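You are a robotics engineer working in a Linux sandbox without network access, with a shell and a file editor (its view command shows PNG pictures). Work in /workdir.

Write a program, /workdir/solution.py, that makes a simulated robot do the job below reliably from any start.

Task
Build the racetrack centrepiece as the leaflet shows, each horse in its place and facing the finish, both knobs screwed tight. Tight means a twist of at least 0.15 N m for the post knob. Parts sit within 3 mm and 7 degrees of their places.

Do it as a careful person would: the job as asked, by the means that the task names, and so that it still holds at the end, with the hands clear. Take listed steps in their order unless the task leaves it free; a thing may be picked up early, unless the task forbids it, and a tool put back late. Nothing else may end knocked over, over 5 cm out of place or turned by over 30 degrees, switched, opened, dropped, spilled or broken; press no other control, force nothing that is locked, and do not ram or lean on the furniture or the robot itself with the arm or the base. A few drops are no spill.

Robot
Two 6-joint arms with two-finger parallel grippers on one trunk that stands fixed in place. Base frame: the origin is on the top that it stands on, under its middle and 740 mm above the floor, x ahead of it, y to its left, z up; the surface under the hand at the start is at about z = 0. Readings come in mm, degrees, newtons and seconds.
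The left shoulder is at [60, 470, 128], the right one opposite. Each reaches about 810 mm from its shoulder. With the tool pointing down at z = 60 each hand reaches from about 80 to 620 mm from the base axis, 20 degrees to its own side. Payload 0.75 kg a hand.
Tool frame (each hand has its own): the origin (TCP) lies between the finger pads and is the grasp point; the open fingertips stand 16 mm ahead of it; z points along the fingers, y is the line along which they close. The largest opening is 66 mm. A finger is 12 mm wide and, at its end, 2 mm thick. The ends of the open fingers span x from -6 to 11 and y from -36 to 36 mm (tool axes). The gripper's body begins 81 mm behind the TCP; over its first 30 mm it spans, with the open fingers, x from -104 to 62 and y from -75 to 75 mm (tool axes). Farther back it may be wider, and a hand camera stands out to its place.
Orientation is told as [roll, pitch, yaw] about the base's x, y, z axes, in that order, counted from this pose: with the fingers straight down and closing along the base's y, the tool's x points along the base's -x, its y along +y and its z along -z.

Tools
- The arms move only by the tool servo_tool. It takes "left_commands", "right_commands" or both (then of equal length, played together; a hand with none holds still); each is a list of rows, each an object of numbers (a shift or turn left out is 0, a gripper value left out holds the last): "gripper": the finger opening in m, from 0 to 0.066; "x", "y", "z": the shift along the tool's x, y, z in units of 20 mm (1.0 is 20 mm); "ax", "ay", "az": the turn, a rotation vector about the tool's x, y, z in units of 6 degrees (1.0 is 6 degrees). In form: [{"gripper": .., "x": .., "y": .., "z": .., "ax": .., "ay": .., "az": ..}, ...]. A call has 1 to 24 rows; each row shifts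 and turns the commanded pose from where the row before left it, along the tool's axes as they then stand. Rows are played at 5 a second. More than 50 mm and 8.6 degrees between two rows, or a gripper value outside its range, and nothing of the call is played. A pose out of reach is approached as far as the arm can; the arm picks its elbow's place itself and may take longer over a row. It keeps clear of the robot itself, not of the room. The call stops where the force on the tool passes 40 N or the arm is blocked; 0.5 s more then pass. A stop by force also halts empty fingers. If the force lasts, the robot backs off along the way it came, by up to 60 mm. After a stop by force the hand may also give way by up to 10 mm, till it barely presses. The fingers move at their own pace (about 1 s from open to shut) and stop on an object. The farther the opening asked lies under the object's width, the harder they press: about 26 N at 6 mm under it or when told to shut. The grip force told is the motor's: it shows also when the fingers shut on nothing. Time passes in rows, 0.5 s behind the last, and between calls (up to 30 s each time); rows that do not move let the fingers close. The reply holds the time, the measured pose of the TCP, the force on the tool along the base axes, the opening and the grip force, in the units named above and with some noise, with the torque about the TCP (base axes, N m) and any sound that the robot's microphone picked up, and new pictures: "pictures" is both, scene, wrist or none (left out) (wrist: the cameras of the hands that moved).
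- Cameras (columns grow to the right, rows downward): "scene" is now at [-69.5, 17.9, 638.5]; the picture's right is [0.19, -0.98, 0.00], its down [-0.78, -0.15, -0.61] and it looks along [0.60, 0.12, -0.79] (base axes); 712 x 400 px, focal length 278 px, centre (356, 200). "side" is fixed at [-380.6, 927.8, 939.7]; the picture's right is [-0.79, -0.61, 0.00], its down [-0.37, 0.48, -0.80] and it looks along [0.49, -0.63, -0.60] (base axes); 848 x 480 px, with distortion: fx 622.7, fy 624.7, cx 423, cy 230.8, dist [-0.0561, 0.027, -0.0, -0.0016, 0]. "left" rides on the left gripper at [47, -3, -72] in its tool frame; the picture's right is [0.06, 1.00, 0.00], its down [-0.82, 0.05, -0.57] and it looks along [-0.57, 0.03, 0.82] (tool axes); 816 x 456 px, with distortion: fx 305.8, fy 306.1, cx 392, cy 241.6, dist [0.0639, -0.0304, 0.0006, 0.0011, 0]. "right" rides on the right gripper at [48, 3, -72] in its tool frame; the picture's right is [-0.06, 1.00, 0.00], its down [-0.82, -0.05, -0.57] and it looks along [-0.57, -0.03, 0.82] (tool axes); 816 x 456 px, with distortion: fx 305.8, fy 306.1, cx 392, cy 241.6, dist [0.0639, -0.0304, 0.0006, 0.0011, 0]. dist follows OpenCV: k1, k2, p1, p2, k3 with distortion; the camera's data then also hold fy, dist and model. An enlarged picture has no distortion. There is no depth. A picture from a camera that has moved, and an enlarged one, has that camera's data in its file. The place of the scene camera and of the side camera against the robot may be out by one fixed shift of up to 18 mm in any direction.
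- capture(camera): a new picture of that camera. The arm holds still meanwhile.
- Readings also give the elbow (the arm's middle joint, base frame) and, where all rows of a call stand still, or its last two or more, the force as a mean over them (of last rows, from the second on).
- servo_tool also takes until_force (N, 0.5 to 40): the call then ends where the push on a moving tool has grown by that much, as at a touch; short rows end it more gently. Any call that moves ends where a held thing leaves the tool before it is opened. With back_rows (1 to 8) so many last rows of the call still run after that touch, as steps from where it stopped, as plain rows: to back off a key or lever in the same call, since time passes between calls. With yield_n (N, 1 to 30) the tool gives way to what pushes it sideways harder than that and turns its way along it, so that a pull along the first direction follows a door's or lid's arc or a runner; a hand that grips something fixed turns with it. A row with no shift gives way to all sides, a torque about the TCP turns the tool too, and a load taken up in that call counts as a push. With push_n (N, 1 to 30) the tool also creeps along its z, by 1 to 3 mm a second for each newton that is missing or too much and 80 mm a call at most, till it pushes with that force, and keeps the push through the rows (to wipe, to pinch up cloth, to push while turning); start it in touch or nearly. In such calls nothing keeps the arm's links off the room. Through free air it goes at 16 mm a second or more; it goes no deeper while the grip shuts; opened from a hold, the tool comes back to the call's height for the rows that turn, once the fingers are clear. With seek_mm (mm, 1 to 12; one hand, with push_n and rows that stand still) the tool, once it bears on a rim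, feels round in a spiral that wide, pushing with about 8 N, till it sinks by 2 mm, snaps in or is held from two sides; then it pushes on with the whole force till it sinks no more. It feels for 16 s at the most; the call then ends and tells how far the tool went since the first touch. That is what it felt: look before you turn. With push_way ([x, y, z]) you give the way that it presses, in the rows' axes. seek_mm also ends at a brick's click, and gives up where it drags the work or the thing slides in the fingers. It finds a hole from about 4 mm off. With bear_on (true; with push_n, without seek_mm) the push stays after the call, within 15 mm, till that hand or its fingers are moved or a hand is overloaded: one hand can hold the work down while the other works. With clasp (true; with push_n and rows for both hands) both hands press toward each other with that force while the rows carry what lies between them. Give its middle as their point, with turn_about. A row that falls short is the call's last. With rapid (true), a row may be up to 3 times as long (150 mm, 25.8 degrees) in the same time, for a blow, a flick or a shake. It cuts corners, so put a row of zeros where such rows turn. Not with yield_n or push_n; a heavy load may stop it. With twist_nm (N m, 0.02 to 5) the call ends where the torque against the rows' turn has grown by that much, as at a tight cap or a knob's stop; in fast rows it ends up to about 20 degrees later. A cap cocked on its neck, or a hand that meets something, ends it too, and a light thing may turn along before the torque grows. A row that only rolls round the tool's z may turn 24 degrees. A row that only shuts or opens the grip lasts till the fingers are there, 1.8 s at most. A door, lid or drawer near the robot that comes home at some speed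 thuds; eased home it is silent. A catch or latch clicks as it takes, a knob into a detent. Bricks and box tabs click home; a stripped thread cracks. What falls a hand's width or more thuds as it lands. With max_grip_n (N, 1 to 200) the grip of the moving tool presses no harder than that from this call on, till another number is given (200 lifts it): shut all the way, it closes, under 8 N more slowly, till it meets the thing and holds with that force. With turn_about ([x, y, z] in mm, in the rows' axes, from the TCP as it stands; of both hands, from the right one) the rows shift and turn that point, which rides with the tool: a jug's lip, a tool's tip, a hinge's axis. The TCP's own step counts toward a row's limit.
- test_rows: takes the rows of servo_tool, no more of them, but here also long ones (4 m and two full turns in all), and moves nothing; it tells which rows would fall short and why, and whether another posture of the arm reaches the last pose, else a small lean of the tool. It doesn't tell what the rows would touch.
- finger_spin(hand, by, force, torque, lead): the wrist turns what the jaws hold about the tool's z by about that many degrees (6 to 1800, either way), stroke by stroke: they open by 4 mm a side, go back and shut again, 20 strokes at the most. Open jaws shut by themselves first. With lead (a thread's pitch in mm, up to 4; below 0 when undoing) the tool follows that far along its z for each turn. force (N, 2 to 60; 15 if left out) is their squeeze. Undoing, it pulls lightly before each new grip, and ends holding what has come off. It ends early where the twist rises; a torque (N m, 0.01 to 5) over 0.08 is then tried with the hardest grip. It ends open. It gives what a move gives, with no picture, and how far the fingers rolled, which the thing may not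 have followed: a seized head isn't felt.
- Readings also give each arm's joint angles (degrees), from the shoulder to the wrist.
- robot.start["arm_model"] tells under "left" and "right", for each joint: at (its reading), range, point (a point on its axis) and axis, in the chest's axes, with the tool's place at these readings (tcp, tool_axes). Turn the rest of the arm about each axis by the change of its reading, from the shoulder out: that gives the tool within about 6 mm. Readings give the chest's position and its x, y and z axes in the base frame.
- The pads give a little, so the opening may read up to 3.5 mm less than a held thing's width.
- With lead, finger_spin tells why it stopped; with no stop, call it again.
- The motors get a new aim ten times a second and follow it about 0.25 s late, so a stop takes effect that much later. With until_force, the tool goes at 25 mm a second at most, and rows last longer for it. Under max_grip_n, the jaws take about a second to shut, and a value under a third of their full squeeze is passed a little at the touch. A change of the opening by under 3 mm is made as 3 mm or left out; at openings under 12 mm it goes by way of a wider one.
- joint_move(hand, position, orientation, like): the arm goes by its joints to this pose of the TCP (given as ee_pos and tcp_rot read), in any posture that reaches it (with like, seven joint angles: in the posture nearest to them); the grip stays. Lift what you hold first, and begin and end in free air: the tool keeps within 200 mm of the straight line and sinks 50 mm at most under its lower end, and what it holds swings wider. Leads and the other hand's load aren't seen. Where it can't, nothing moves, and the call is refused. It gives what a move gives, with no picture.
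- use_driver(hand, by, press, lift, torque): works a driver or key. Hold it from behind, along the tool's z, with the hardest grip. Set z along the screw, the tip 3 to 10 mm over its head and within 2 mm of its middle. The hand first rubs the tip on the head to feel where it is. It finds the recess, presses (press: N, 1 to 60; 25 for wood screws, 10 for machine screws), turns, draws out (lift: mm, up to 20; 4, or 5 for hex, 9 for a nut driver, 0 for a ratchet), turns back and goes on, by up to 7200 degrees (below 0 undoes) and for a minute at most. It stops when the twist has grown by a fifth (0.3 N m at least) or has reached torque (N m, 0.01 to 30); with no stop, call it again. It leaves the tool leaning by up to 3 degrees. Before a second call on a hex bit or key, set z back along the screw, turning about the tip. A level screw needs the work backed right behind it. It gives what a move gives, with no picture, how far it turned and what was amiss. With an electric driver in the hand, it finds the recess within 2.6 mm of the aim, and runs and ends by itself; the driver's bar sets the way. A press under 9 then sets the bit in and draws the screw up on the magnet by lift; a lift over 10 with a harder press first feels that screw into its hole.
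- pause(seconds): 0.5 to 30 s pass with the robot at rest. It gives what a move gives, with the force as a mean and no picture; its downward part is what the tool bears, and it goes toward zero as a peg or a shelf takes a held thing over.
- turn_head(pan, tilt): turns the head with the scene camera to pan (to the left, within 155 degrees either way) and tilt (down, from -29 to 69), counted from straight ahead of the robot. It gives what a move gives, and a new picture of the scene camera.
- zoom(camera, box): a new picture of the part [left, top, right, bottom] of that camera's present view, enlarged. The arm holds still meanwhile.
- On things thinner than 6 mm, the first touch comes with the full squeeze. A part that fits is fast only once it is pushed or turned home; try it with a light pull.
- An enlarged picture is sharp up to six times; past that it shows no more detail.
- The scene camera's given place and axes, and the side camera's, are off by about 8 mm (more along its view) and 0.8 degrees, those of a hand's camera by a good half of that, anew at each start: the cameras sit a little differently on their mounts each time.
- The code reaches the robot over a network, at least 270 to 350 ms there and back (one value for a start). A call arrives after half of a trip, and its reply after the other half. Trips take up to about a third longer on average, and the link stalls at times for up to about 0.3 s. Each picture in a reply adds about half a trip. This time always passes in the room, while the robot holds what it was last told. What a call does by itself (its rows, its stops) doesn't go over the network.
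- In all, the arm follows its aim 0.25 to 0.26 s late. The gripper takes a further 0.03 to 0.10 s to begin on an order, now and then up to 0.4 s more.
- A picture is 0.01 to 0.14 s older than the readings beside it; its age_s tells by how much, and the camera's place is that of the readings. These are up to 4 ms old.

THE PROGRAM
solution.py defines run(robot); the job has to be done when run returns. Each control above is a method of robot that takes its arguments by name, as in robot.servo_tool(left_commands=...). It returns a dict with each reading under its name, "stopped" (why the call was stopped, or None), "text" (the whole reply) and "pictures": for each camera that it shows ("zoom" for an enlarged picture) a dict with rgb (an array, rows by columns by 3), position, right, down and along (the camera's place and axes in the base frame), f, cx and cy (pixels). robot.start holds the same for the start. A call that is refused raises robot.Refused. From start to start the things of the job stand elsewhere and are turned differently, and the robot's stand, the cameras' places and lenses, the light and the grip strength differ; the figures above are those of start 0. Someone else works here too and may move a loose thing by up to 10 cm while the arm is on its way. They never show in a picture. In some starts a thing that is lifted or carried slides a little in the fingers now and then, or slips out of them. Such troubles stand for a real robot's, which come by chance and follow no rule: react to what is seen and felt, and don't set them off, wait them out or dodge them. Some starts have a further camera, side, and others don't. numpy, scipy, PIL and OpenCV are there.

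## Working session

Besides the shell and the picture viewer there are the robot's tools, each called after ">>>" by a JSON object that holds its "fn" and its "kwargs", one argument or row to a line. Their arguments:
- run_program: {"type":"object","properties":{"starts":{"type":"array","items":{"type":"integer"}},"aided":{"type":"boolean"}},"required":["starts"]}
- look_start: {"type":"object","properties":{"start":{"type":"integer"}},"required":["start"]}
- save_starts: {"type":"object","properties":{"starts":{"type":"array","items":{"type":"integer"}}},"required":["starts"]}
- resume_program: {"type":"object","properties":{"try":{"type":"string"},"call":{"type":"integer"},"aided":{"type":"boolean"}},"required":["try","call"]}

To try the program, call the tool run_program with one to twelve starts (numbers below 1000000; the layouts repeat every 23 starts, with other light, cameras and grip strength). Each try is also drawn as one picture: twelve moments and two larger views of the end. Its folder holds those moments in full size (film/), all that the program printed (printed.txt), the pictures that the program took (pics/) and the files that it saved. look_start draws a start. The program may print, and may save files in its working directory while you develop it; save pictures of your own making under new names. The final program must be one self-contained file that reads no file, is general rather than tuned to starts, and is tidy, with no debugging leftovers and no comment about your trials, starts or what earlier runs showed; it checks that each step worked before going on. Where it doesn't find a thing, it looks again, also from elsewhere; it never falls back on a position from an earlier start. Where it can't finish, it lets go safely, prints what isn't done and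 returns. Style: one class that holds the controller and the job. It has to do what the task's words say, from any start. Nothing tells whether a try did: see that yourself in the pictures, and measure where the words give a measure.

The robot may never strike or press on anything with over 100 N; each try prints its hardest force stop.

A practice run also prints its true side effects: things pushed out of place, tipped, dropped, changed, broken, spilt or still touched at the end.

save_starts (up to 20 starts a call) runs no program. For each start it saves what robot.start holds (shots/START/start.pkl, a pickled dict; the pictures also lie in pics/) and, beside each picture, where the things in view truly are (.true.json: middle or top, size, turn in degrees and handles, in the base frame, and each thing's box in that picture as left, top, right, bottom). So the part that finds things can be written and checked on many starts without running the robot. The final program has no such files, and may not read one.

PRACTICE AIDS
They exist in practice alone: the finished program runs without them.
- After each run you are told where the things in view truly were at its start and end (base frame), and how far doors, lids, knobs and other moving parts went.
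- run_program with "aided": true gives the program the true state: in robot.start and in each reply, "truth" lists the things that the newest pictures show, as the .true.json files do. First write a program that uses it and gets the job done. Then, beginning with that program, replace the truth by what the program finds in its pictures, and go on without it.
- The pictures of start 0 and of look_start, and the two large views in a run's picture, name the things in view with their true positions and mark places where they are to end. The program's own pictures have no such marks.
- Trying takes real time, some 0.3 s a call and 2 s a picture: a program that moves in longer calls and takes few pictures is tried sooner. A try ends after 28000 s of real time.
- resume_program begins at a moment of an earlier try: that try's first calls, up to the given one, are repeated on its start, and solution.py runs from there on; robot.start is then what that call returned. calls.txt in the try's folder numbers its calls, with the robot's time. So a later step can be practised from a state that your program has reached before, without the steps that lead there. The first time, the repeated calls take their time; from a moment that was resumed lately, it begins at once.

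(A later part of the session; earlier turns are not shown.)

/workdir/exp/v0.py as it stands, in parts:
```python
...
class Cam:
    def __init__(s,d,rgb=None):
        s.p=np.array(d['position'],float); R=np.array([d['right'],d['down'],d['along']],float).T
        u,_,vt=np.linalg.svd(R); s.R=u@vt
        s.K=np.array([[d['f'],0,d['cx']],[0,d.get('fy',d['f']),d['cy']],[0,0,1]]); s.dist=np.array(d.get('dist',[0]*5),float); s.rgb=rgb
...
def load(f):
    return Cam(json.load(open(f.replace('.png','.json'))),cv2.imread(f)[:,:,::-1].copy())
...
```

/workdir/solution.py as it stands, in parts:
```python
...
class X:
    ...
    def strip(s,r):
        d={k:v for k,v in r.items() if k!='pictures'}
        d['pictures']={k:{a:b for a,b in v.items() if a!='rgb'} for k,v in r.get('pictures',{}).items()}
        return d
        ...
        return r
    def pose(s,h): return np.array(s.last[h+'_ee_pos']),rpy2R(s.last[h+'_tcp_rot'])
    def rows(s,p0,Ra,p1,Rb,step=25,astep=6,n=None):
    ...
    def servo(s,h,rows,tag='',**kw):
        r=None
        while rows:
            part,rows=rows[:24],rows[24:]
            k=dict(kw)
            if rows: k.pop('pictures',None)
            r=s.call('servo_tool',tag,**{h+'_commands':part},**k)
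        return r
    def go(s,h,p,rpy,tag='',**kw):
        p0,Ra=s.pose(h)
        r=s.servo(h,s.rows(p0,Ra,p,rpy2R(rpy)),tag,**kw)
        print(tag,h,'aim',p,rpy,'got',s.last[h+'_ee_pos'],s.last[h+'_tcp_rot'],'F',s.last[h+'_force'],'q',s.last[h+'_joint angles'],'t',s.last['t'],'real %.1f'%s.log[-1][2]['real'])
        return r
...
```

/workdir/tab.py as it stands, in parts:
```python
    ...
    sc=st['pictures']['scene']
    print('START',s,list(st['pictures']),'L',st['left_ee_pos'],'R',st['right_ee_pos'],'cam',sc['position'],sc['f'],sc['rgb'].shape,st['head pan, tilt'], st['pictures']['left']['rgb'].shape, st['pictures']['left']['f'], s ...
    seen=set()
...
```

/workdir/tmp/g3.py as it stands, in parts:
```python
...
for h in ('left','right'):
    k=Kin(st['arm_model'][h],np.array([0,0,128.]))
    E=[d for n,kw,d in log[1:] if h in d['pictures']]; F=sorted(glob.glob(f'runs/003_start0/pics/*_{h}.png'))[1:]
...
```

```bash
cd /workdir; mkdir -p src
cat > src/00_head.py <<'EOF'
"""Builds the racetrack centrepiece with two soft arms."""
from types import SimpleNamespace as Record

import cv2
import numpy as np
from numpy.linalg import inv, norm
from scipy.optimize import least_squares
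from scipy.spatial.transform import Rotation

HANDS = ("left", "right")
OTHER = {"left": "right", "right": "left"}
TOOL_DOWN = np.diag([-1.0, 1.0, -1.0])
TOOL_ON_WRIST = np.array([[0.0, 0.0, 1.0], [0.0, 1.0, 0.0], [-1.0, 0.0, 0.0]])
JOINTS = [0, 1, 3, 4, 5, 6]
WIDEST = 66.0

# Board frame: origin on the top face midway between the two post sockets,
# x along the track towards the finish, y towards the infield.
BOARD_HEIGHT = 16.0
BOARD_X = (-305.0, 50.0)
BOARD_Y = (-105.0, 150.0)
TRACK_Y = 70.0
HOLES = np.array([
    (-230, 126), (-150, 126), (-70, 126), (-283, 85), (-193, 85), (-148, 85), (-58, 85),
    (-177, 53), (-143, 53), (-272, 18), (-238, 18), (-82, -17), (-48, -17), (-202, -52),
    (-168, -52), (-283, -85), (-193, -85), (-148, -85), (-58, -85), (0, 85), (0, -85)], float)
HOLES = np.c_[HOLES, np.zeros(len(HOLES))]


class Trouble(Exception):
    """A step did not work out."""

EOF
cat > src/01_geom.py <<'EOF'

# ---------------------------------------------------------------- rigid motions (mm, degrees)

def frame(rotation=np.eye(3), origin=(0, 0, 0)):
    rotation = np.asarray(rotation, float)
    out = np.zeros(np.broadcast_shapes(rotation.shape[:-2], np.shape(origin)[:-1]) + (4, 4))
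    out[..., :3, :3] = rotation
    out[..., :3, 3] = origin
    out[..., 3, 3] = 1
    return out


def turn(axis, degrees):
    """Rotation matrices about the x (0), y (1) or z (2) axis."""
    angle = np.radians(degrees)
    i, j = (axis + 1) % 3, (axis + 2) % 3
    out = np.zeros(np.shape(angle) + (3, 3))
    out[..., axis, axis] = 1
    out[..., i, i] = out[..., j, j] = np.cos(angle)
    out[..., j, i] = np.sin(angle)
    out[..., i, j] = -np.sin(angle)
    return out


def shift(x=0.0, y=0.0, z=0.0):
    return frame(origin=(x, y, z))


def motion(step):
    """The frame for six numbers: a shift and a rotation vector."""
    step = np.asarray(step, float)
    return frame(Rotation.from_rotvec(step[..., 3:], degrees=True).as_matrix(), step[..., :3])


def amount(pose):
    """The six numbers of a frame."""
    vector = Rotation.from_matrix(pose[..., :3, :3]).as_rotvec(degrees=True)
    return np.concatenate([pose[..., :3, 3], vector], -1)


def carry(pose, points):
    return np.asarray(points, float) @ np.swapaxes(pose[..., :3, :3], -1, -2) + (
        pose[..., None, :3, 3] if pose.ndim > 2 else pose[:3, 3])


def unit(vector):
    vector = np.asarray(vector, float)
    return vector / np.maximum(norm(vector, axis=-1, keepdims=True), 1e-12)


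def angle_between(a, b):
    return np.degrees(np.arccos(np.clip(np.sum(unit(a) * unit(b), -1), -1, 1)))


def heading(vector):
    return np.degrees(np.arctan2(vector[..., 1], vector[..., 0]))


def blend(start, end, shares):
    """Frames on the straight way between two frames."""
    return start @ motion(np.outer(shares, amount(inv(start) @ end)))


# ---------------------------------------------------------------- cameras

def make_view(picture, pose):
    """A picture with its lens; pixel centres lie at whole numbers."""
    return Record(rgb=np.asarray(picture["rgb"]), pose=pose,
                  focal=np.array([picture["f"], picture.get("fy", picture["f"])], float),
                  centre=np.array([picture["cx"], picture["cy"]]) - 0.5,
                  dist=np.array(picture.get("dist", np.zeros(5)), float))


def told_pose(picture):
    u, _, vt = np.linalg.svd(np.array([picture["right"], picture["down"], picture["along"]], float).T)
    return frame(u @ vt, picture["position"])


def project(view, points, pose=None):
    pose = view.pose if pose is None else pose
    local = (np.asarray(points, float) - pose[:3, 3]) @ pose[:3, :3]
    depth = np.maximum(local[..., 2], 1e-3)
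    x, y = local[..., 0] / depth, local[..., 1] / depth
    if view.dist.any():
        k1, k2, p1, p2, k3 = view.dist
        r2 = np.minimum(x * x + y * y, 2.6)
        gain = 1 + r2 * (k1 + r2 * (k2 + r2 * k3))
        x, y = (x * gain + 2 * p1 * x * y + p2 * (r2 + 2 * x * x),
                y * gain + 2 * p2 * x * y + p1 * (r2 + 2 * y * y))
    return np.stack([x, y], -1) * view.focal + view.centre


def sight(view, pixels):
    """Unit rays through pixels, in the base frame."""
    flat = (np.asarray(pixels, float).reshape(-1, 2) - view.centre) / view.focal
    if view.dist.any():
        flat = cv2.undistortPointsIter(flat[:, None], np.eye(3), view.dist, None, None, (1, 20, 0))[:, 0]
    return unit(np.c_[flat, np.ones(len(flat))] @ view.pose[:3, :3].T)


def onto_level(view, pixels, height):
    rays = sight(view, pixels)
    reach = (height - view.pose[2, 3]) / np.minimum(rays[:, 2], -1e-3)
    return view.pose[:3, 3] + rays * reach[:, None]


def sample(image, pixels):
    """Interpolated values of an image at pixels of any shape."""
    flat = np.asarray(pixels, np.float32).reshape(-1, 2)
    count = len(flat)
    flat = np.pad(flat, ((0, -count % 256), (0, 0))).reshape(-1, 256, 2)
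    values = cv2.remap(image, flat, None, cv2.INTER_LINEAR, borderMode=cv2.BORDER_REPLICATE)
    return values.reshape((-1,) + image.shape[2:])[:count].reshape(np.shape(pixels)[:-1] + image.shape[2:])


def in_picture(view, pixels, margin=0):
    size = np.array(view.rgb.shape[1::-1])
    return np.all((pixels >= margin) & (pixels <= size - 1 - margin), -1)


def dark_spots(rgb, widest=31):
    """Centres of small dark blobs on a lighter ground."""
    value = cv2.GaussianBlur(rgb.max(2).astype(np.float32), (0, 0), 0.6)
    ground = cv2.morphologyEx(value, cv2.MORPH_CLOSE, np.ones((widest, widest), np.uint8))
    mask = (value < 0.58 * ground) & (ground > 35)
    _, _, stats, centres = cv2.connectedComponentsWithStats(mask.astype(np.uint8))
    left, top, width, height, area = stats[1:].T
    keep = ((area > 6) & (area < widest * widest) & (area > 0.45 * width * height) & (left > 0) & (top > 0)
            & (left + width < rgb.shape[1]) & (top + height < rgb.shape[0]))
    return centres[1:][keep]

EOF
cat > src/10_core.py <<'EOF'

class Builder:
    """Holds the controller and the job."""

    def __init__(self, robot):
        self.robot = robot
        self.reading = dict(robot.start)
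        self.arm = {hand: self.describe_arm(hand) for hand in HANDS}
        self.board = None
        self.scene_pose = None
        self.sightings = []
        self.parts = []

    # ------------------------------------------------------------ talking to the robot

    def call(self, control, **arguments):
        reply = getattr(self.robot, control)(**arguments)
        self.reading.update(reply)
        return reply

    def read_pose(self, hand):
        angles = Rotation.from_euler("xyz", self.reading[hand + "_tcp_rot"], degrees=True)
        return frame(angles.as_matrix() @ TOOL_DOWN, self.reading[hand + "_ee_pos"])

    def read_joints(self, hand):
        """The motors' angles; those worked out from the tool's pose are the finer ones."""
        told = np.array(self.reading[hand + "_joint angles"])[JOINTS]
        fine = self.inverse(hand, self.read_pose(hand))
        return fine if np.all(np.abs(fine - told) < 1.0) else told

    def opening(self, hand):
        return self.reading[hand + "_gripper_width"]

    # ------------------------------------------------------------ kinematics

    def describe_arm(self, hand):
        start = self.robot.start
        model = start["arm_model"][hand]
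        point, at = np.array(model["point"]), model["at"]
        upper = point[3] - point[1]
        ahead = np.cross(model["axis"][1], (0, 0, 1))
        arm = Record(
            side=np.sign(model["axis"][0][2]), shoulder=point[1] + start["chest position"],
            upper=norm(upper), fore=norm(point[5] - point[3]), hand=norm(point[5] - model["tcp"]),
            bend=np.degrees(np.arctan2(upper @ ahead, upper[2])) - at[1],
            limits=np.array(model["range"])[JOINTS].T,
            offsets=np.zeros(6), sag=np.zeros(3), aim=np.array(at)[JOINTS],
            lag=np.array([[-0.2, -1.6, -0.9, -0.25, -0.5, -0.4], [0.2, 0.4, 0.4, 0.25, 0.5, 0.4]]),
            told_mount=inv(self.read_pose(hand)) @ told_pose(start["pictures"][hand]),
            command=self.read_pose(hand), held=None)
        arm.mount = arm.told_mount
        return arm

    def links(self, hand, joints):
        """Elbow, wrist and tool frame for joint angles (any leading shape)."""
        arm = self.arm[hand]
        q = np.moveaxis(np.asarray(joints, float), -1, 0)
        waist = turn(2, arm.side * q[0])
        elbow = arm.shoulder + (waist @ turn(1, q[1] + arm.bend))[..., 2] * arm.upper
        forearm = waist @ turn(1, q[1] + q[2] - 90)
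        wrist = elbow + forearm[..., 0] * arm.fore
        tool = forearm @ turn(0, arm.side * q[3]) @ turn(1, q[4]) @ turn(0, arm.side * q[5]) @ TOOL_ON_WRIST
        return elbow, wrist, frame(tool, wrist + tool[..., 2] * arm.hand)

    def forward(self, hand, joints):
        return self.links(hand, joints)[2]

    def inverse(self, hand, pose):
        """Joint angles for tool frames, elbow up and wrist bent down; NaN out of reach."""
        arm = self.arm[hand]
        wrist = pose[..., :3, 3] - pose[..., :3, 2] * arm.hand - arm.shoulder
        span, waist = norm(wrist, axis=-1), heading(wrist)
        with np.errstate(invalid="ignore"):
            fold = np.arccos((span ** 2 - arm.upper ** 2 - arm.fore ** 2) / (2 * arm.upper * arm.fore))
            rise = np.arccos((span ** 2 + arm.upper ** 2 - arm.fore ** 2) / (2 * span * arm.upper))
        shoulder = np.degrees(np.arccos(wrist[..., 2] / span) - rise) - arm.bend
        elbow = np.degrees(fold) + arm.bend
        forearm = turn(2, waist) @ turn(1, shoulder + elbow - 90)
        rest = np.swapaxes(forearm, -1, -2) @ pose[..., :3, :3] @ TOOL_ON_WRIST.T
        return np.stack([arm.side * waist, shoulder, elbow,
                         arm.side * np.degrees(np.arctan2(rest[..., 1, 0], -rest[..., 2, 0])),
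                         np.degrees(np.arccos(np.clip(rest[..., 0, 0], -1, 1))),
                         arm.side * np.degrees(np.arctan2(rest[..., 0, 1], rest[..., 0, 2]))], -1)

    def joint_error(self, hand, joints, offsets=None, sag=None):
        """How far the links stand from the motors' readings: fixed offsets and sag under their weight."""
        arm = self.arm[hand]
        offsets, sag = (arm.offsets, arm.sag) if offsets is None else (offsets, sag)
        elbow, wrist, tool = self.links(hand, joints)
        out = unit((wrist - arm.shoulder) * (1, 1, 0))
        middle = (wrist + tool[..., :3, 3]) / 2
        error = np.broadcast_to(offsets, np.shape(joints)).copy()
        error[..., 1] += sag[0] * (np.sum((middle - arm.shoulder) * out, -1) - 450) / 450
        error[..., 2] += sag[1] * (np.sum((middle - elbow) * out, -1) - 290) / 290
        error[..., 4] += sag[2] * np.sum(tool[..., :3, 2] * out, -1)
        return error

    def joints(self, hand):
        """The links' true angles."""
        motors = self.read_joints(hand)
        return motors + self.joint_error(hand, motors)

    def tool(self, hand):
        """The tool's true frame."""
        return self.forward(hand, self.joints(hand))

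    # ------------------------------------------------------------ moving

    def rows_to(self, hand, aims, grip=None):
        """servo_tool rows that lead the commanded pose through these motor angles."""
        arm = self.arm[hand]
        rows = []
        for target in self.forward(hand, aims):
            whole = amount(inv(arm.command) @ target)
            pieces = int(max(norm(whole[:3]) / 49, norm(whole[3:]) / 8.5)) + 1
            for pose in blend(arm.command, target, np.arange(1, pieces + 1) / pieces):
                step = amount(inv(arm.command) @ pose) / (20, 20, 20, 6, 6, 6)
                rows.append(dict(zip(("x", "y", "z", "ax", "ay", "az"), map(float, step))))
                arm.command = pose
        arm.aim = np.array(aims[-1])
        if grip is not None:
            rows[0]["gripper"] = float(np.clip(grip, 0, WIDEST)) / 1000
        return rows

    def with_lag(self, hand, path):
        """Motor aims that make the links follow a path in spite of the joints' friction."""
        arm = self.arm[hand]
        path = np.asarray(path, float)
        wanted = path - self.joint_error(hand, path - arm.offsets)
        stands, aim, aims = self.read_joints(hand), arm.aim, []
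        for angles in wanted:
            moves = np.abs(angles - stands) > 0.03
            aim = np.where(moves, angles + np.where(angles > stands, arm.lag[1], arm.lag[0]), aim)
            stands = np.where(moves, angles, stands)
            aims.append(aim)
        return np.array(aims)

    def follow(self, hand, path, grip=None, rest=0, picture=False, **options):
        """Plays a path of true joint angles, one a row."""
        rows = self.rows_to(hand, self.with_lag(hand, path), grip) + [{}] * rest
        while rows:
            batch, rows = rows[:24], rows[24:]
            extra = {"pictures": "wrist"} if picture and not rows else {}
            reply = self.call("servo_tool", **{hand + "_commands": batch}, **options, **extra)
            if reply["stopped"]:
                break
        return reply

    def pace(self, hand, waypoints, speed=40.0, spin=8.0):
        """Cuts a path of joint angles into rows of at most speed mm and spin degrees, easing in and out."""
        waypoints = np.asarray(waypoints, float)
        fine = np.concatenate([np.linspace(a, b, 12, endpoint=False) for a, b in zip(waypoints, waypoints[1:])]
                              + [waypoints[-1:]])
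        poses = self.forward(hand, fine)
        steps = amount(inv(poses[:-1]) @ poses[1:])
        cost = np.max([norm(steps[:, :3], axis=1) / speed, norm(steps[:, 3:], axis=1) / spin,
                       np.abs(np.diff(fine, axis=0)).max(1) / (1.8 * spin)], 0)
        done = np.r_[0, np.cumsum(cost + 1e-9)]
        if done[-1] > 2:
            marks = np.r_[np.linspace(0.5, done[-1] - 0.6, int(np.ceil(done[-1] - 1.1)) + 1), done[-1] - 0.12, done[-1]]
        else:
            marks = np.linspace(0, done[-1], int(np.ceil(done[-1])) + 1)[1:]
        return np.stack([np.interp(marks, done, column) for column in fine.T], -1)

    def swing(self, hand, *waypoints, speed=40.0, spin=8.0, **options):
        """Moves by the joints through waypoints."""
        return self.follow(hand, self.pace(hand, [self.joints(hand), *waypoints], speed, spin), **options)

    def line(self, hand, start, end):
        """Joint angles along the tool's straight way between two frames."""
        step = amount(inv(start) @ end)
        count = int(max(norm(step[:3]) / 15, norm(step[3:]) / 8)) + 1
        return self.inverse(hand, blend(start, end, np.arange(1, count + 1) / count))

    def glide(self, hand, pose, speed=12.0, spin=4.0, **options):
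        """Moves the tool straight to a frame."""
        path = self.line(hand, self.tool(hand), pose)
        if np.isnan(path).any():
            raise Trouble(f"the {hand} arm does not reach")
        return self.swing(hand, *path, speed=speed, spin=spin, **options)

    def learn_lag(self, hand, before):
        """Notes how far each joint that was driven in free air has stayed behind its aim."""
        arm = self.arm[hand]
        now = self.read_joints(hand)
        behind, driven = arm.aim - now, arm.aim - before.aim
        for joint in np.flatnonzero(np.abs(driven) > 0.02):
            way = int(driven[joint] > 0)
            moved = (now - before.motors)[joint] * np.sign(driven[joint]) > 0.06
            if moved or (behind[joint] - arm.lag[way, joint]) * driven[joint] > 0:
                arm.lag[way, joint] += 0.7 * (behind[joint] - arm.lag[way, joint])
        arm.lag[1] = np.maximum(arm.lag[1], arm.lag[0] + 0.1)

    def posture(self, hand):
        return Record(aim=self.arm[hand].aim, motors=self.read_joints(hand))

    def grip(self, hand, width, **options):
        return self.call("servo_tool", **{hand + "_commands": [{"gripper": float(np.clip(width, 0, WIDEST)) / 1000}]},
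                         **options)

EOF
cat > src/20_calib.py <<'EOF'
    # ------------------------------------------------------------ finding the board and calibrating on it

    def scene_view(self, reply, key):
        picture = reply["pictures"][key]
        return make_view(picture, told_pose(picture) if self.scene_pose is None else self.scene_pose)

    def scene_zoom(self, points, margin=1.15):
        """An enlarged scene picture that holds these points."""
        pixels = project(self.overview, points)
        size = np.array(self.overview.rgb.shape[1::-1])
        half = np.clip((np.ptp(pixels, axis=0) * margin / size).max(), 1 / 6, 1) * size / 2
        middle = np.clip((pixels.min(0) + pixels.max(0)) / 2, half, size - half)
        box = np.r_[np.floor(middle - half), np.ceil(middle + half)].clip(0, np.r_[size, size])
        return self.scene_view(self.call("zoom", camera="scene", box=[int(edge) for edge in box]), "zoom")

    def wrist_view(self, hand, reply=None):
        reply = reply if reply and hand in reply.get("pictures", {}) else self.call("capture", camera=hand)
        return make_view(reply["pictures"][hand], self.tool(hand) @ self.arm[hand].mount)

    def rough_board(self, view):
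        """Lays the two green strips of the board over a whole scene picture."""
        red, green, blue = np.moveaxis(view.rgb.astype(np.float32), -1, 0)
        grass = cv2.GaussianBlur(((green - np.maximum(red, blue)) > 0.1 * (green + 20)).astype(np.float32), (0, 0), 1.2)
        x, y = (grid.ravel() for grid in np.meshgrid(np.arange(BOARD_X[0] - 30, BOARD_X[1] + 30, 14),
                                                     np.arange(BOARD_Y[0] - 30, BOARD_Y[1] + 30, 10)))
        strips = ((x > BOARD_X[0]) & (x < BOARD_X[1]) & (y > BOARD_Y[0]) & (y < BOARD_Y[1]) & (np.abs(y) > TRACK_Y))
        spots = onto_level(view, np.argwhere(grass > 0.8)[:, ::-1], BOARD_HEIGHT) if (grass > 0.8).any() else []
        if len(spots) < 50:
            return None
        middle = (np.mean(BOARD_X), np.mean(BOARD_Y), 0)
        best = np.r_[np.median(spots, 0)[:2], 0]
        for reach, step, swing, swing_step in ((120, 20, 180, 12), (24, 6, 12, 3), (6, 2, 3, 1)):
            shifts = np.arange(-reach, reach + 1, step)
            trials = best + np.stack(np.meshgrid(shifts, shifts, np.arange(-swing, swing + 1, swing_step)), -1).reshape(-1, 3)
            poses = frame(turn(2, trials[:, 2]), np.c_[trials[:, :2], np.full(len(trials), BOARD_HEIGHT)]) @ shift(*np.negative(middle))
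            scores = np.concatenate([sample(grass, project(view, carry(part, np.c_[x, y, 0 * x]))) @ (2.0 * strips - 1)
                                     for part in np.array_split(poses, 20)])
            best = trials[scores.argmax()]
        return poses[scores.argmax()] if scores.max() > 0.4 * strips.sum() else None

    def camera_by_holes(self, view, slack, widest=31):
        """The camera's frame in the board's, from the holes in its picture; slack is the prediction's doubt in mm."""
        spots = dark_spots(view.rgb, widest)
        holes = carry(self.board, HOLES)
        if len(spots) < 6:
            return None
        seen = onto_level(view, spots, self.board[2, 3])[:, :2]
        spot, hole = np.nonzero(norm(seen[:, None] - holes[:, :2], axis=2) < slack)
        best = (0, None)
        for angle in np.linspace(-1, 1, 5) * slack / 8:
            for scale in 1 + np.linspace(-1, 1, 5) * slack / 450:
                laid = (holes[None, :, :2] - holes[hole, None, :2]) @ turn(2, angle)[:2, :2].T * scale + seen[spot, None]
                gaps = norm(laid[:, :, None] - seen, axis=3)
                scores = np.maximum(0, 1 - gaps.min(2) / 8).sum(1)
                if len(scores) and scores.max() > best[0]:
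                    best = (scores.max(), gaps[scores.argmax()])
        if best[1] is None:
            return None
        gaps, limit, step = best[1], 7, np.zeros(6)
        for limit_after in (8, 4, 2, 1.2, 1.0):
            found = gaps.min(1) < limit
            if found.sum() < 5:
                return None
            points, pixels = holes[found], spots[gaps.argmin(1)[found]]
            step = least_squares(lambda s: (project(view, points, view.pose @ motion(s)) - pixels).ravel(),
                                 step, loss="soft_l1", f_scale=0.3).x
            gaps, limit = norm(project(view, holes, view.pose @ motion(step))[:, None] - spots, axis=2), limit_after
        found = gaps.min(1) < limit
        if found.sum() < 8 or np.linalg.svd(holes[found] - holes[found].mean(0))[1][1] < 60:
            return None
        return inv(self.board) @ view.pose @ motion(step)

    def find_board(self):
        """Turns the head to the board and ties the scene camera to it."""
        for pan, tilt in ((None, None), (0, 55), (25, 55), (-25, 55), (0, 40), (0, 68)):
            self.scene_pose = None
            reply = self.call("capture", camera="scene") if pan is None else self.call("turn_head", pan=pan, tilt=tilt)
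            view = self.scene_view(reply, "scene")
            self.board = self.rough_board(view)
            if self.board is None:
                continue
            towards = carry(self.board, (-140, -40, 0)) - view.pose[:3, 3]
            self.overview = self.scene_view(self.call("turn_head", pan=float(heading(towards)), tilt=58.0), "scene")
            corners = [(x, y, 0) for x in BOARD_X for y in BOARD_Y]
            self.scene_on_board = self.camera_by_holes(self.scene_zoom(carry(self.board, corners), 1.05), 40, 21)
            if self.scene_on_board is not None:
                self.overview.pose = self.scene_pose = self.board @ self.scene_on_board
                return
        raise Trouble("the board was not found")

    def solve_calibration(self):
        """Fits joint offsets, sag, camera mounts and the board's place to all sightings of the board."""
        first = self.board
        doubt = np.r_[8, 8, 8, 1, np.tile([1, 1.2, 1.5, 4, 4, 4, 3, 3, 3, 0.4, 0.4, 0.4, 0.5, 0.5, 0.5], 2)]
        doubt[:4] = (40, 40, 1.0, 5)
        groups = {hand: [np.array(column) for column in zip(*[s[1:] for s in self.sightings if s[0] == hand])]
                  for hand in HANDS}

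        def unpack(values):
            board = shift(z=BOARD_HEIGHT - first[2, 3]) @ first @ motion(np.r_[values[:3], 0, 0, values[3]])
            return board, dict(zip(HANDS, values[4:].reshape(2, -1)))

        def misfit(values):
            board, arms = unpack(values)
            out = [values / doubt]
            for hand, own in arms.items():
                if groups[hand]:
                    motors, cameras = groups[hand]
                    tools = self.forward(hand, motors + self.joint_error(hand, motors, own[:6], own[12:]))
                    gap = amount(inv(tools @ self.arm[hand].told_mount @ motion(own[6:12])) @ board @ cameras)
                    out.append((gap / (0.6, 0.6, 0.6, 0.12, 0.12, 0.12)).ravel())
            return np.concatenate(out)

        result = least_squares(misfit, np.zeros(len(doubt)), loss="soft_l1", f_scale=2.0, x_scale=doubt)
        self.board, arms = unpack(result.x)
        for hand, own in arms.items():
            arm = self.arm[hand]
            arm.offsets, arm.mount, arm.sag = own[:6], arm.told_mount @ motion(own[6:12]), own[12:]
        self.overview.pose = self.scene_pose = self.board @ self.scene_on_board
        return result

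    def tool_frame(self, hand, point, lean=0.0, bearing=0.0, roll=0.0):
        """A tool frame at a point; the fingers lean towards a bearing counted from the arm's own line."""
        along = heading(np.asarray(point, float) - self.arm[hand].shoulder)
        return frame(turn(2, along + bearing) @ turn(1, -lean) @ turn(2, roll - bearing) @ TOOL_DOWN, point)

    def parked(self, hand):
        arm = self.arm[hand]
        return self.inverse(hand, self.tool_frame(hand, arm.shoulder * (1, 1, 0) + (270, 0, 300), 10))

    def calibrate(self, hand):
        """Looks at the board from a spread of postures."""
        arm = self.arm[hand]
        towards = carry(self.board, (-130, 0, 0)) - arm.shoulder
        full, bearing = norm(towards[:2]), heading(towards)
        for short, aside, height, lean, way, roll in (
                (100, 0, 230, 0, 0, 0), (60, 0, 150, 20, 0, 50), (10, -4, 130, 25, 40, 110), (40, 5, 140, 25, 90, 20),
                (170, 3, 170, 0, 0, -20), (30, -5, 130, 25, -80, -60), (0, 0, 140, 30, -20, -120), (130, 0, 170, 25, 0, 0)):
            span = min(full - short, 525 + 160 * np.sin(np.radians(lean)) * np.cos(np.radians(way)))
            point = arm.shoulder * (1, 1, 0) + turn(2, bearing + aside) @ (span, 0, height)
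            side = arm.side
            reply = self.swing(hand, self.inverse(hand, self.tool_frame(hand, point, lean, way * side, roll * side)),
                               grip=WIDEST, rest=1, picture=True)
            seen = sum(s[0] == hand for s in self.sightings)
            camera = self.camera_by_holes(self.wrist_view(hand, reply), 50 if seen < 2 else 25)
            if camera is not None:
                self.sightings.append((hand, self.read_joints(hand), camera))
                self.solve_calibration()
        self.swing(hand, self.parked(hand))

EOF
cat > dev.py <<'EOF'

import pickle, time, os, sys, traceback
np.set_printoptions(precision=2, suppress=True, linewidth=200)
class Dev(Builder):
    def __init__(self, robot):
        self.log = []; self.t0 = time.time(); self.ncall = 0
        super().__init__(robot)
    def call(self, control, **kw):
        t = time.time()
        r = super().call(control, **kw)
        self.ncall += 1
        d = {k: v for k, v in r.items() if k != 'pictures'}
        d['pictures'] = {k: {a: b for a, b in v.items() if a != 'rgb'} for k, v in r.get('pictures', {}).items()}
        d['real'] = time.time() - t
        d['aim'] = {h: self.arm[h].aim.copy() for h in HANDS}
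        self.log.append((control, kw, d))
        if r.get('stopped'): print('STOP', self.ncall, control, r['stopped'])
        return r
    def state(self):
        return {k: v for k, v in self.__dict__.items() if k not in ('robot', 'log', 'reading', 't0')}
    def checkpoint(self, name):
        pickle.dump(self.state(), open(f'state_{name}.pkl', 'wb')); print('CHECKPOINT', name, 'call', self.ncall, 't', self.reading['t'])
    def restore(self, path):
        self.__dict__.update(pickle.load(open(path, 'rb')))
    def save(self):
        pickle.dump(self.log, open('log.pkl', 'wb')); print('real %.0f' % (time.time() - self.t0), 'cpu %.0f' % time.process_time())
def run(robot):
    b = Dev(robot)
    try: main(b)
    except Exception: traceback.print_exc(file=sys.stdout)
    b.save()
EOF
cat > mk.sh <<'EOF'
#!/bin/bash
cd /workdir
cat $(ls src/*.py | grep -v 99_) > lib.py
if [ -z "$1" ]; then cat src/*.py > solution.py; else cat lib.py dev.py $1 > solution.py; fi
python3 -m py_compile solution.py
EOF
chmod +x mk.sh
cat > exp/e2.py <<'EOF'
def main(b):
    print(os.getcwd(), os.path.exists('/workdir/lib.py'), os.cpu_count())
    for h in HANDS:
        a=b.arm[h]; print(h,a.upper,a.fore,a.hand,a.bend,a.shoulder, amount(inv(b.forward(h,a.aim))@b.read_pose(h)))
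        a.aim=b.read_joints(h)
        up=b.tool(h); up[2,3]=max(up[2,3],240)
        b.swing(h,b.inverse(h,up),b.parked(h))
    b.find_board(); print(amount(b.board))
    for h in HANDS:
        b.calibrate(h)
    r=b.solve_calibration(); print(len(b.sightings), 'board',amount(b.board)); print(r.x[4:].reshape(2,-1)); print(r.fun[len(r.x):].reshape(-1,6)*(.6,.6,.6,.12,.12,.12))
    b.checkpoint('cal')
    for h,P in (('left',(-240,-20,50)),('right',(-40,-40,50))):
        P=carry(b.board,P)
        for lean,way,roll in ((0,0,30),(25,30,-60)):
            G=b.tool_frame(h,P,lean,way,roll)
            b.swing(h,b.inverse(h,shift(z=100)@G)); 
            for tgt,sp in ((shift(z=30),12),(shift(z=10),6),(shift(z=10),6),(shift(z=10),6),(shift(2,-1,10),6),(shift(2,-1,10),6),(shift(2,-1,10),6),(shift(2,-1,0),3),(shift(2,-1,-10),3),(shift(2,-1,10),6),(shift(-1,1,10),6),(shift(-1,1,10),6),(shift(-1,1,0),3)):
                before=b.posture(h); b.glide(h,tgt@G,speed=sp,rest=1); b.learn_lag(h,before)
                print(h,tgt[:3,3],'err',b.tool(h)[:3,3]-(tgt@G)[:3,3],'dq',b.joints(h)-b.inverse(h,tgt@G),'lag',b.arm[h].aim-b.read_joints(h))
            b.call('pause',seconds=1.0); print('  after pause',b.tool(h)[:3,3]-(tgt@G)[:3,3]); print(b.arm[h].lag)
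            v=b.wrist_view(h); c=b.camera_by_holes(v,15,45)
            if c is not None: print('  camera truly off by',amount(inv(v.pose)@b.board@c))
            b.glide(h,shift(z=100)@G,speed=30)
        b.swing(h,b.parked(h))
EOF
./mk.sh exp/e2.py
```

```text
(no output)
```

>>> {"fn": "run_program", "kwargs": {
  "starts": [0,3]
}}

```text
start 0: the program ran to its end; ended at 217 s after 102 calls; force stops 0; side effects: none; picture: runs/004_start0/film.png
truly, at the start (base frame, mm): track fence middle [202.0, 368.0, 30.0], turned -93.0 degrees; track fence middle [252.0, 365.0, 30.0], turned -93.0 degrees; track fence middle [302.0, 362.0, 30.0], turned -93.0 degrees; track fence middle [352.0, 359.0, 30.0], turned -93.0 degrees; red racehorse middle [397.0, -226.0, 38.0], turned -96.0 degrees; blue racehorse middle [298.0, -215.0, 38.0], turned -96.0 degrees; yellow racehorse middle [447.0, -232.0, 38.0], turned -96.0 degrees; purple racehorse middle [348.0, -221.0, 38.0], turned -96.0 degrees; finish post middle [233.0, 467.0, 73.0], turned -93.0 degrees; finish post middle [313.0, 462.0, 73.0], turned -93.0 degrees; finish banner middle [566.0, -274.0, 13.0], turned 85.0 degrees; rose bush middle [253.0, -305.0, 26.0], turned -115.0 degrees; rose bush middle [200.0, -360.0, 26.0], turned -3.0 degrees; podium middle [151.0, -272.0, 16.0], turned -160.0 degrees; gold trophy middle [654.0, 333.0, 21.0], turned 103.0 degrees; post knob middle [506.0, 542.0, 12.0], turned 87.0 degrees
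truly, at the end (base frame, mm): track fence middle [202.0, 368.0, 30.0], turned -93.0 degrees; track fence middle [252.0, 365.0, 30.0], turned -93.0 degrees; track fence middle [302.0, 362.0, 30.0], turned -93.0 degrees; track fence middle [352.0, 359.0, 30.0], turned -93.0 degrees; red racehorse middle [397.0, -226.0, 38.0], turned -96.0 degrees; blue racehorse middle [298.0, -215.0, 38.0], turned -96.0 degrees; yellow racehorse middle [447.0, -232.0, 38.0], turned -96.0 degrees; purple racehorse middle [348.0, -221.0, 38.0], turned -96.0 degrees; finish post middle [233.0, 467.0, 73.0], turned -93.0 degrees; finish post middle [313.0, 462.0, 73.0], turned -93.0 degrees; finish banner middle [566.0, -274.0, 13.0], turned 85.0 degrees; rose bush middle [253.0, -305.0, 26.0], turned -115.0 degrees; rose bush middle [200.0, -360.0, 26.0], turned -3.0 degrees; podium middle [151.0, -272.0, 16.0], turned -160.0 degrees; gold trophy middle [654.0, 333.0, 21.0], turned 103.0 degrees; post knob middle [506.0, 542.0, 12.0], turned 87.0 degrees
 10.] err [ 3.85 -2.92 -0.89] dq [-0.08  0.28 -0.31 -1.2   0.53  0.07] lag [-0.2  -2.54 -0.47  1.45 -0.14 -0.72]
right [-1.  1. 10.] err [ 0.64 -0.48  1.24] dq [-0.1  -0.24  0.18  0.02 -0.15 -0.22] lag [ 0.12 -2.21  0.13  1.07 -0.23  0.01]
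right [-1.  1. 10.] err [-1.05 -0.25  0.98] dq [ 0.05 -0.16  0.09  0.09  0.13  0.01] lag [ 0.04  0.09 -0.65  1.   -0.11 -0.06]
right [-1.  1.  0.] err [ 3.15 -1.18  0.33] dq [-0.06  0.11 -0.26 -0.84  0.18  0.05] lag [-0.21 -0.1   0.44  0.6  -0.45 -0.1 ]
  after pause [ 3.15 -1.18  0.33]
[[-0.23 -2.29 -0.62  0.34 -0.39 -0.7 ]
 [ 0.05 -0.06  0.37  1.08 -0.07 -0.06]]
  camera truly off by [-0.37  0.72 -0.36  0.05  0.02 -0.05]
right [ 0.  0. 30.] err [0.65 0.46 1.01] dq [ 0.05 -0.15  0.11 -0.17 -0.4  -0.26] lag [-0.27  0.1   0.26  1.25  0.01 -0.44]
right [ 0.  0. 10.] err [0.31 0.44 0.91] dq [ 0.05 -0.01 -0.18 -0.23  0.1   0.29] lag [-0.26  0.06  0.48  1.43 -0.21 -0.8 ]
right [ 0.  0. 10.] err [-0.04 -0.84 -1.06] dq [-0.04  0.01  0.17 -0.02 -0.06 -0.08] lag [-0.19  0.04  0.25  1.38 -0.12 -0.64]
right [ 0.  0. 10.] err [ 0.49 -0.05 -0.08] dq [-0.01  0.02 -0.02 -0.14 -0.05  0.58] lag [ 0.06  0.03 -0.6   1.5   0.04 -0.63]
right [ 2. -1. 10.] err [-0.03  0.74  0.51] dq [ 0.1  -0.02 -0.05 -0.13 -0.13  0.32] lag [-0.3   0.08 -0.55  1.5   0.15 -0.98]
right [ 2. -1. 10.] err [ 0.35 -0.18 -0.16] dq [ 0.    0.04 -0.07 -0.19  0.06  0.3 ] lag [-0.27  0.02  0.37  1.65  0.05 -1.19]
right [ 2. -1. 10.] err [-0.27 -0.75  0.95] dq [-0.   -0.22  0.16 -0.09  0.03  0.02] lag [-0.27 -2.06  0.19  1.69 -0.17 -1.12]
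right [ 2. -1.  0.] err [0.95 0.22 1.51] dq [-0.13 -0.13 -0.    0.26 -0.11 -0.47] lag [-0.14  0.2   0.22  1.37 -0.05 -0.61]
right [  2.  -1. -10.] err [ 1.39 -0.09  1.01] dq [-0.13  0.05 -0.32 -0.15  0.32  0.23] lag [ 0.17  0.12  0.52  1.59 -0.41 -0.98]
right [ 2. -1. 10.] err [ 2.91 -0.5  -1.03] dq [ 0.01  0.26 -0.37 -1.16  0.02  0.32] lag [ 0.1  -2.39 -0.2   1.51  0.05 -0.78]
right [-1.  1. 10.] err [-0.05  0.65  0.68] dq [ 0.12 -0.06 -0.02 -0.22 -0.16  0.05] lag [-0.01 -2.25  0.45  1.78 -0.16 -0.74]
right [-1.  1. 10.] err [-0.9  -0.11 -1.98] dq [ 0.09  0.07  0.3   0.07 -0.34  0.15] lag [-0.36  0.06  0.13  1.64  0.4  -1.07]
right [-1.  1.  0.] err [ 0.48 -0.98 -0.44] dq [-0.24  0.1  -0.09  0.36  0.39 -0.22] lag [-0.09 -0.02  0.52  1.28 -0.6  -0.8 ]
  after pause [ 0.48 -0.97 -0.54]
[[-0.17 -2.27 -0.31  1.16 -0.48 -0.87]
 [ 0.03  0.01  0.5   1.4   0.29 -0.72]]
  camera truly off by [-0.48  0.57 -0.07 -0.03  0.05  0.04]
real 219 cpu 7

start 3: the program ran to its end; ended at 136 s after 58 calls; force stops 0; side effects: none; picture: runs/004_start3/film.png
truly, at the start (base frame, mm): track fence middle [259.0, 501.0, 30.0], turned -87.0 degrees; track fence middle [309.0, 504.0, 30.0], turned -87.0 degrees; track fence middle [359.0, 507.0, 30.0], turned -87.0 degrees; track fence middle [409.0, 510.0, 30.0], turned -87.0 degrees; red racehorse middle [381.0, -65.0, 38.0], turned -85.0 degrees; blue racehorse middle [281.0, -73.0, 38.0], turned -85.0 degrees; yellow racehorse middle [431.0, -61.0, 38.0], turned -85.0 degrees; purple racehorse middle [331.0, -69.0, 38.0], turned -85.0 degrees; finish post middle [279.0, 602.0, 73.0], turned -87.0 degrees; finish post middle [358.0, 607.0, 73.0], turned -87.0 degrees; finish banner middle [610.0, -229.0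, 13.0], turned -95.0 degrees; rose bush middle [88.0, -26.0, 26.0], turned 114.0 degrees; rose bush middle [130.0, -190.0, 26.0], turned -144.0 degrees; podium middle [67.0, -212.0, 16.0], turned 81.0 degrees; gold trophy middle [564.0, 530.0, 21.0], turned 5.0 degrees; post knob middle [643.0, 446.0, 12.0], turned -154.0 degrees
truly, at the end (base frame, mm): track fence middle [259.0, 501.0, 30.0], turned -87.0 degrees; track fence middle [309.0, 504.0, 30.0], turned -87.0 degrees; track fence middle [359.0, 507.0, 30.0], turned -87.0 degrees; track fence middle [409.0, 510.0, 30.0], turned -87.0 degrees; red racehorse middle [381.0, -65.0, 38.0], turned -85.0 degrees; blue racehorse middle [281.0, -73.0, 38.0], turned -85.0 degrees; yellow racehorse middle [431.0, -61.0, 38.0], turned -85.0 degrees; purple racehorse middle [331.0, -69.0, 38.0], turned -85.0 degrees; finish post middle [279.0, 602.0, 73.0], turned -87.0 degrees; finish post middle [358.0, 607.0, 73.0], turned -87.0 degrees; finish banner middle [610.0, -229.0, 13.0], turned -95.0 degrees; rose bush middle [88.0, -26.0, 26.0], turned 114.0 degrees; rose bush middle [130.0, -190.0, 26.0], turned -144.0 degrees; podium middle [67.0, -212.0, 16.0], turned 81.0 degrees; gold trophy middle [564.0, 530.0, 21.0], turned 5.0 degrees; post knob middle [643.0, 446.0, 12.0], turned -154.0 degrees
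r [0.93 0.09 1.85] dq [-0.22 -0.26 -0.1   0.3  -0.05 -0.37] lag [ 0.15  0.7   0.08 -0.23  0.05  0.49]
left [  2.  -1. -10.] err [0.5  0.69 0.24] dq [-0.02  0.17 -0.33  0.08  0.62 -0.02] lag [ 0.21  0.45  0.36 -0.22 -0.59  0.39]
left [ 2. -1. 10.] err [-1.07 -0.72 -1.17] dq [ 0.21  0.08  0.17 -0.09 -0.14  0.26] lag [-0.03 -1.1  -0.72  0.53  0.28 -0.46]
left [-1.  1. 10.] err [-1.01 -0.87 -0.46] dq [ 0.17  0.08 -0.07  0.28  0.2  -0.27] lag [-0.09 -1.16  0.34  0.22  0.04 -0.11]
left [-1.  1. 10.] err [-0.29  0.06 -0.16] dq [ 0.   -0.12  0.21 -0.11 -0.27  0.31] lag [-0.04 -1.02  0.11 -0.08 -0.13  0.08]
left [-1.  1.  0.] err [ 0.52 -0.02  0.05] dq [-0.1   0.02 -0.01  0.03 -0.16 -0.12] lag [ 0.06  0.49  0.16 -0.14 -0.05  0.29]
  after pause [ 0.52 -0.02  0.05]
[[-0.04 -1.06 -0.67 -0.13 -0.1  -0.19]
 [ 0.2   0.49  0.16  0.5   0.1   0.25]]
  camera truly off by [-0.31  0.45  0.25 -0.01 -0.02  0.08]
  r = _umath_linalg.det(a, signature=signature)
Traceback (most recent call last):
  File "solution.py", line 542, in run
    try: main(b)
         ~~~~^^^
  File "solution.py", line 561, in main
    b.swing(h,b.inverse(h,shift(z=100)@G));
    ~~~~~~~^^^^^^^^^^^^^^^^^^^^^^^^^^^^^^^
  File "solution.py", line 330, in swing
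    return self.follow(hand, self.pace(hand, [self.joints(hand), *waypoints], speed, spin), **options)
                             ~~~~~~~~~^^^^^^^^^^^^^^^^^^^^^^^^^^^^^^^^^^^^^^^^^^^^^^^^^^^^
  File "solution.py", line 318, in pace
    steps = amount(inv(poses[:-1]) @ poses[1:])
  File "solution.py", line 69, in amount
    vector = Rotation.from_matrix(pose[..., :3, :3]).as_rotvec(degrees=True)
             ~~~~~~~~~~~~~~~~~~~~^^^^^^^^^^^^^^^^^^^
  File "scipy/spatial/transform/_rotation.pyx", line 1159, in scipy.spatial.transform._rotation.Rotation.from_matrix
numpy.linalg.LinAlgError: SVD did not converge
real 137 cpu 5
```

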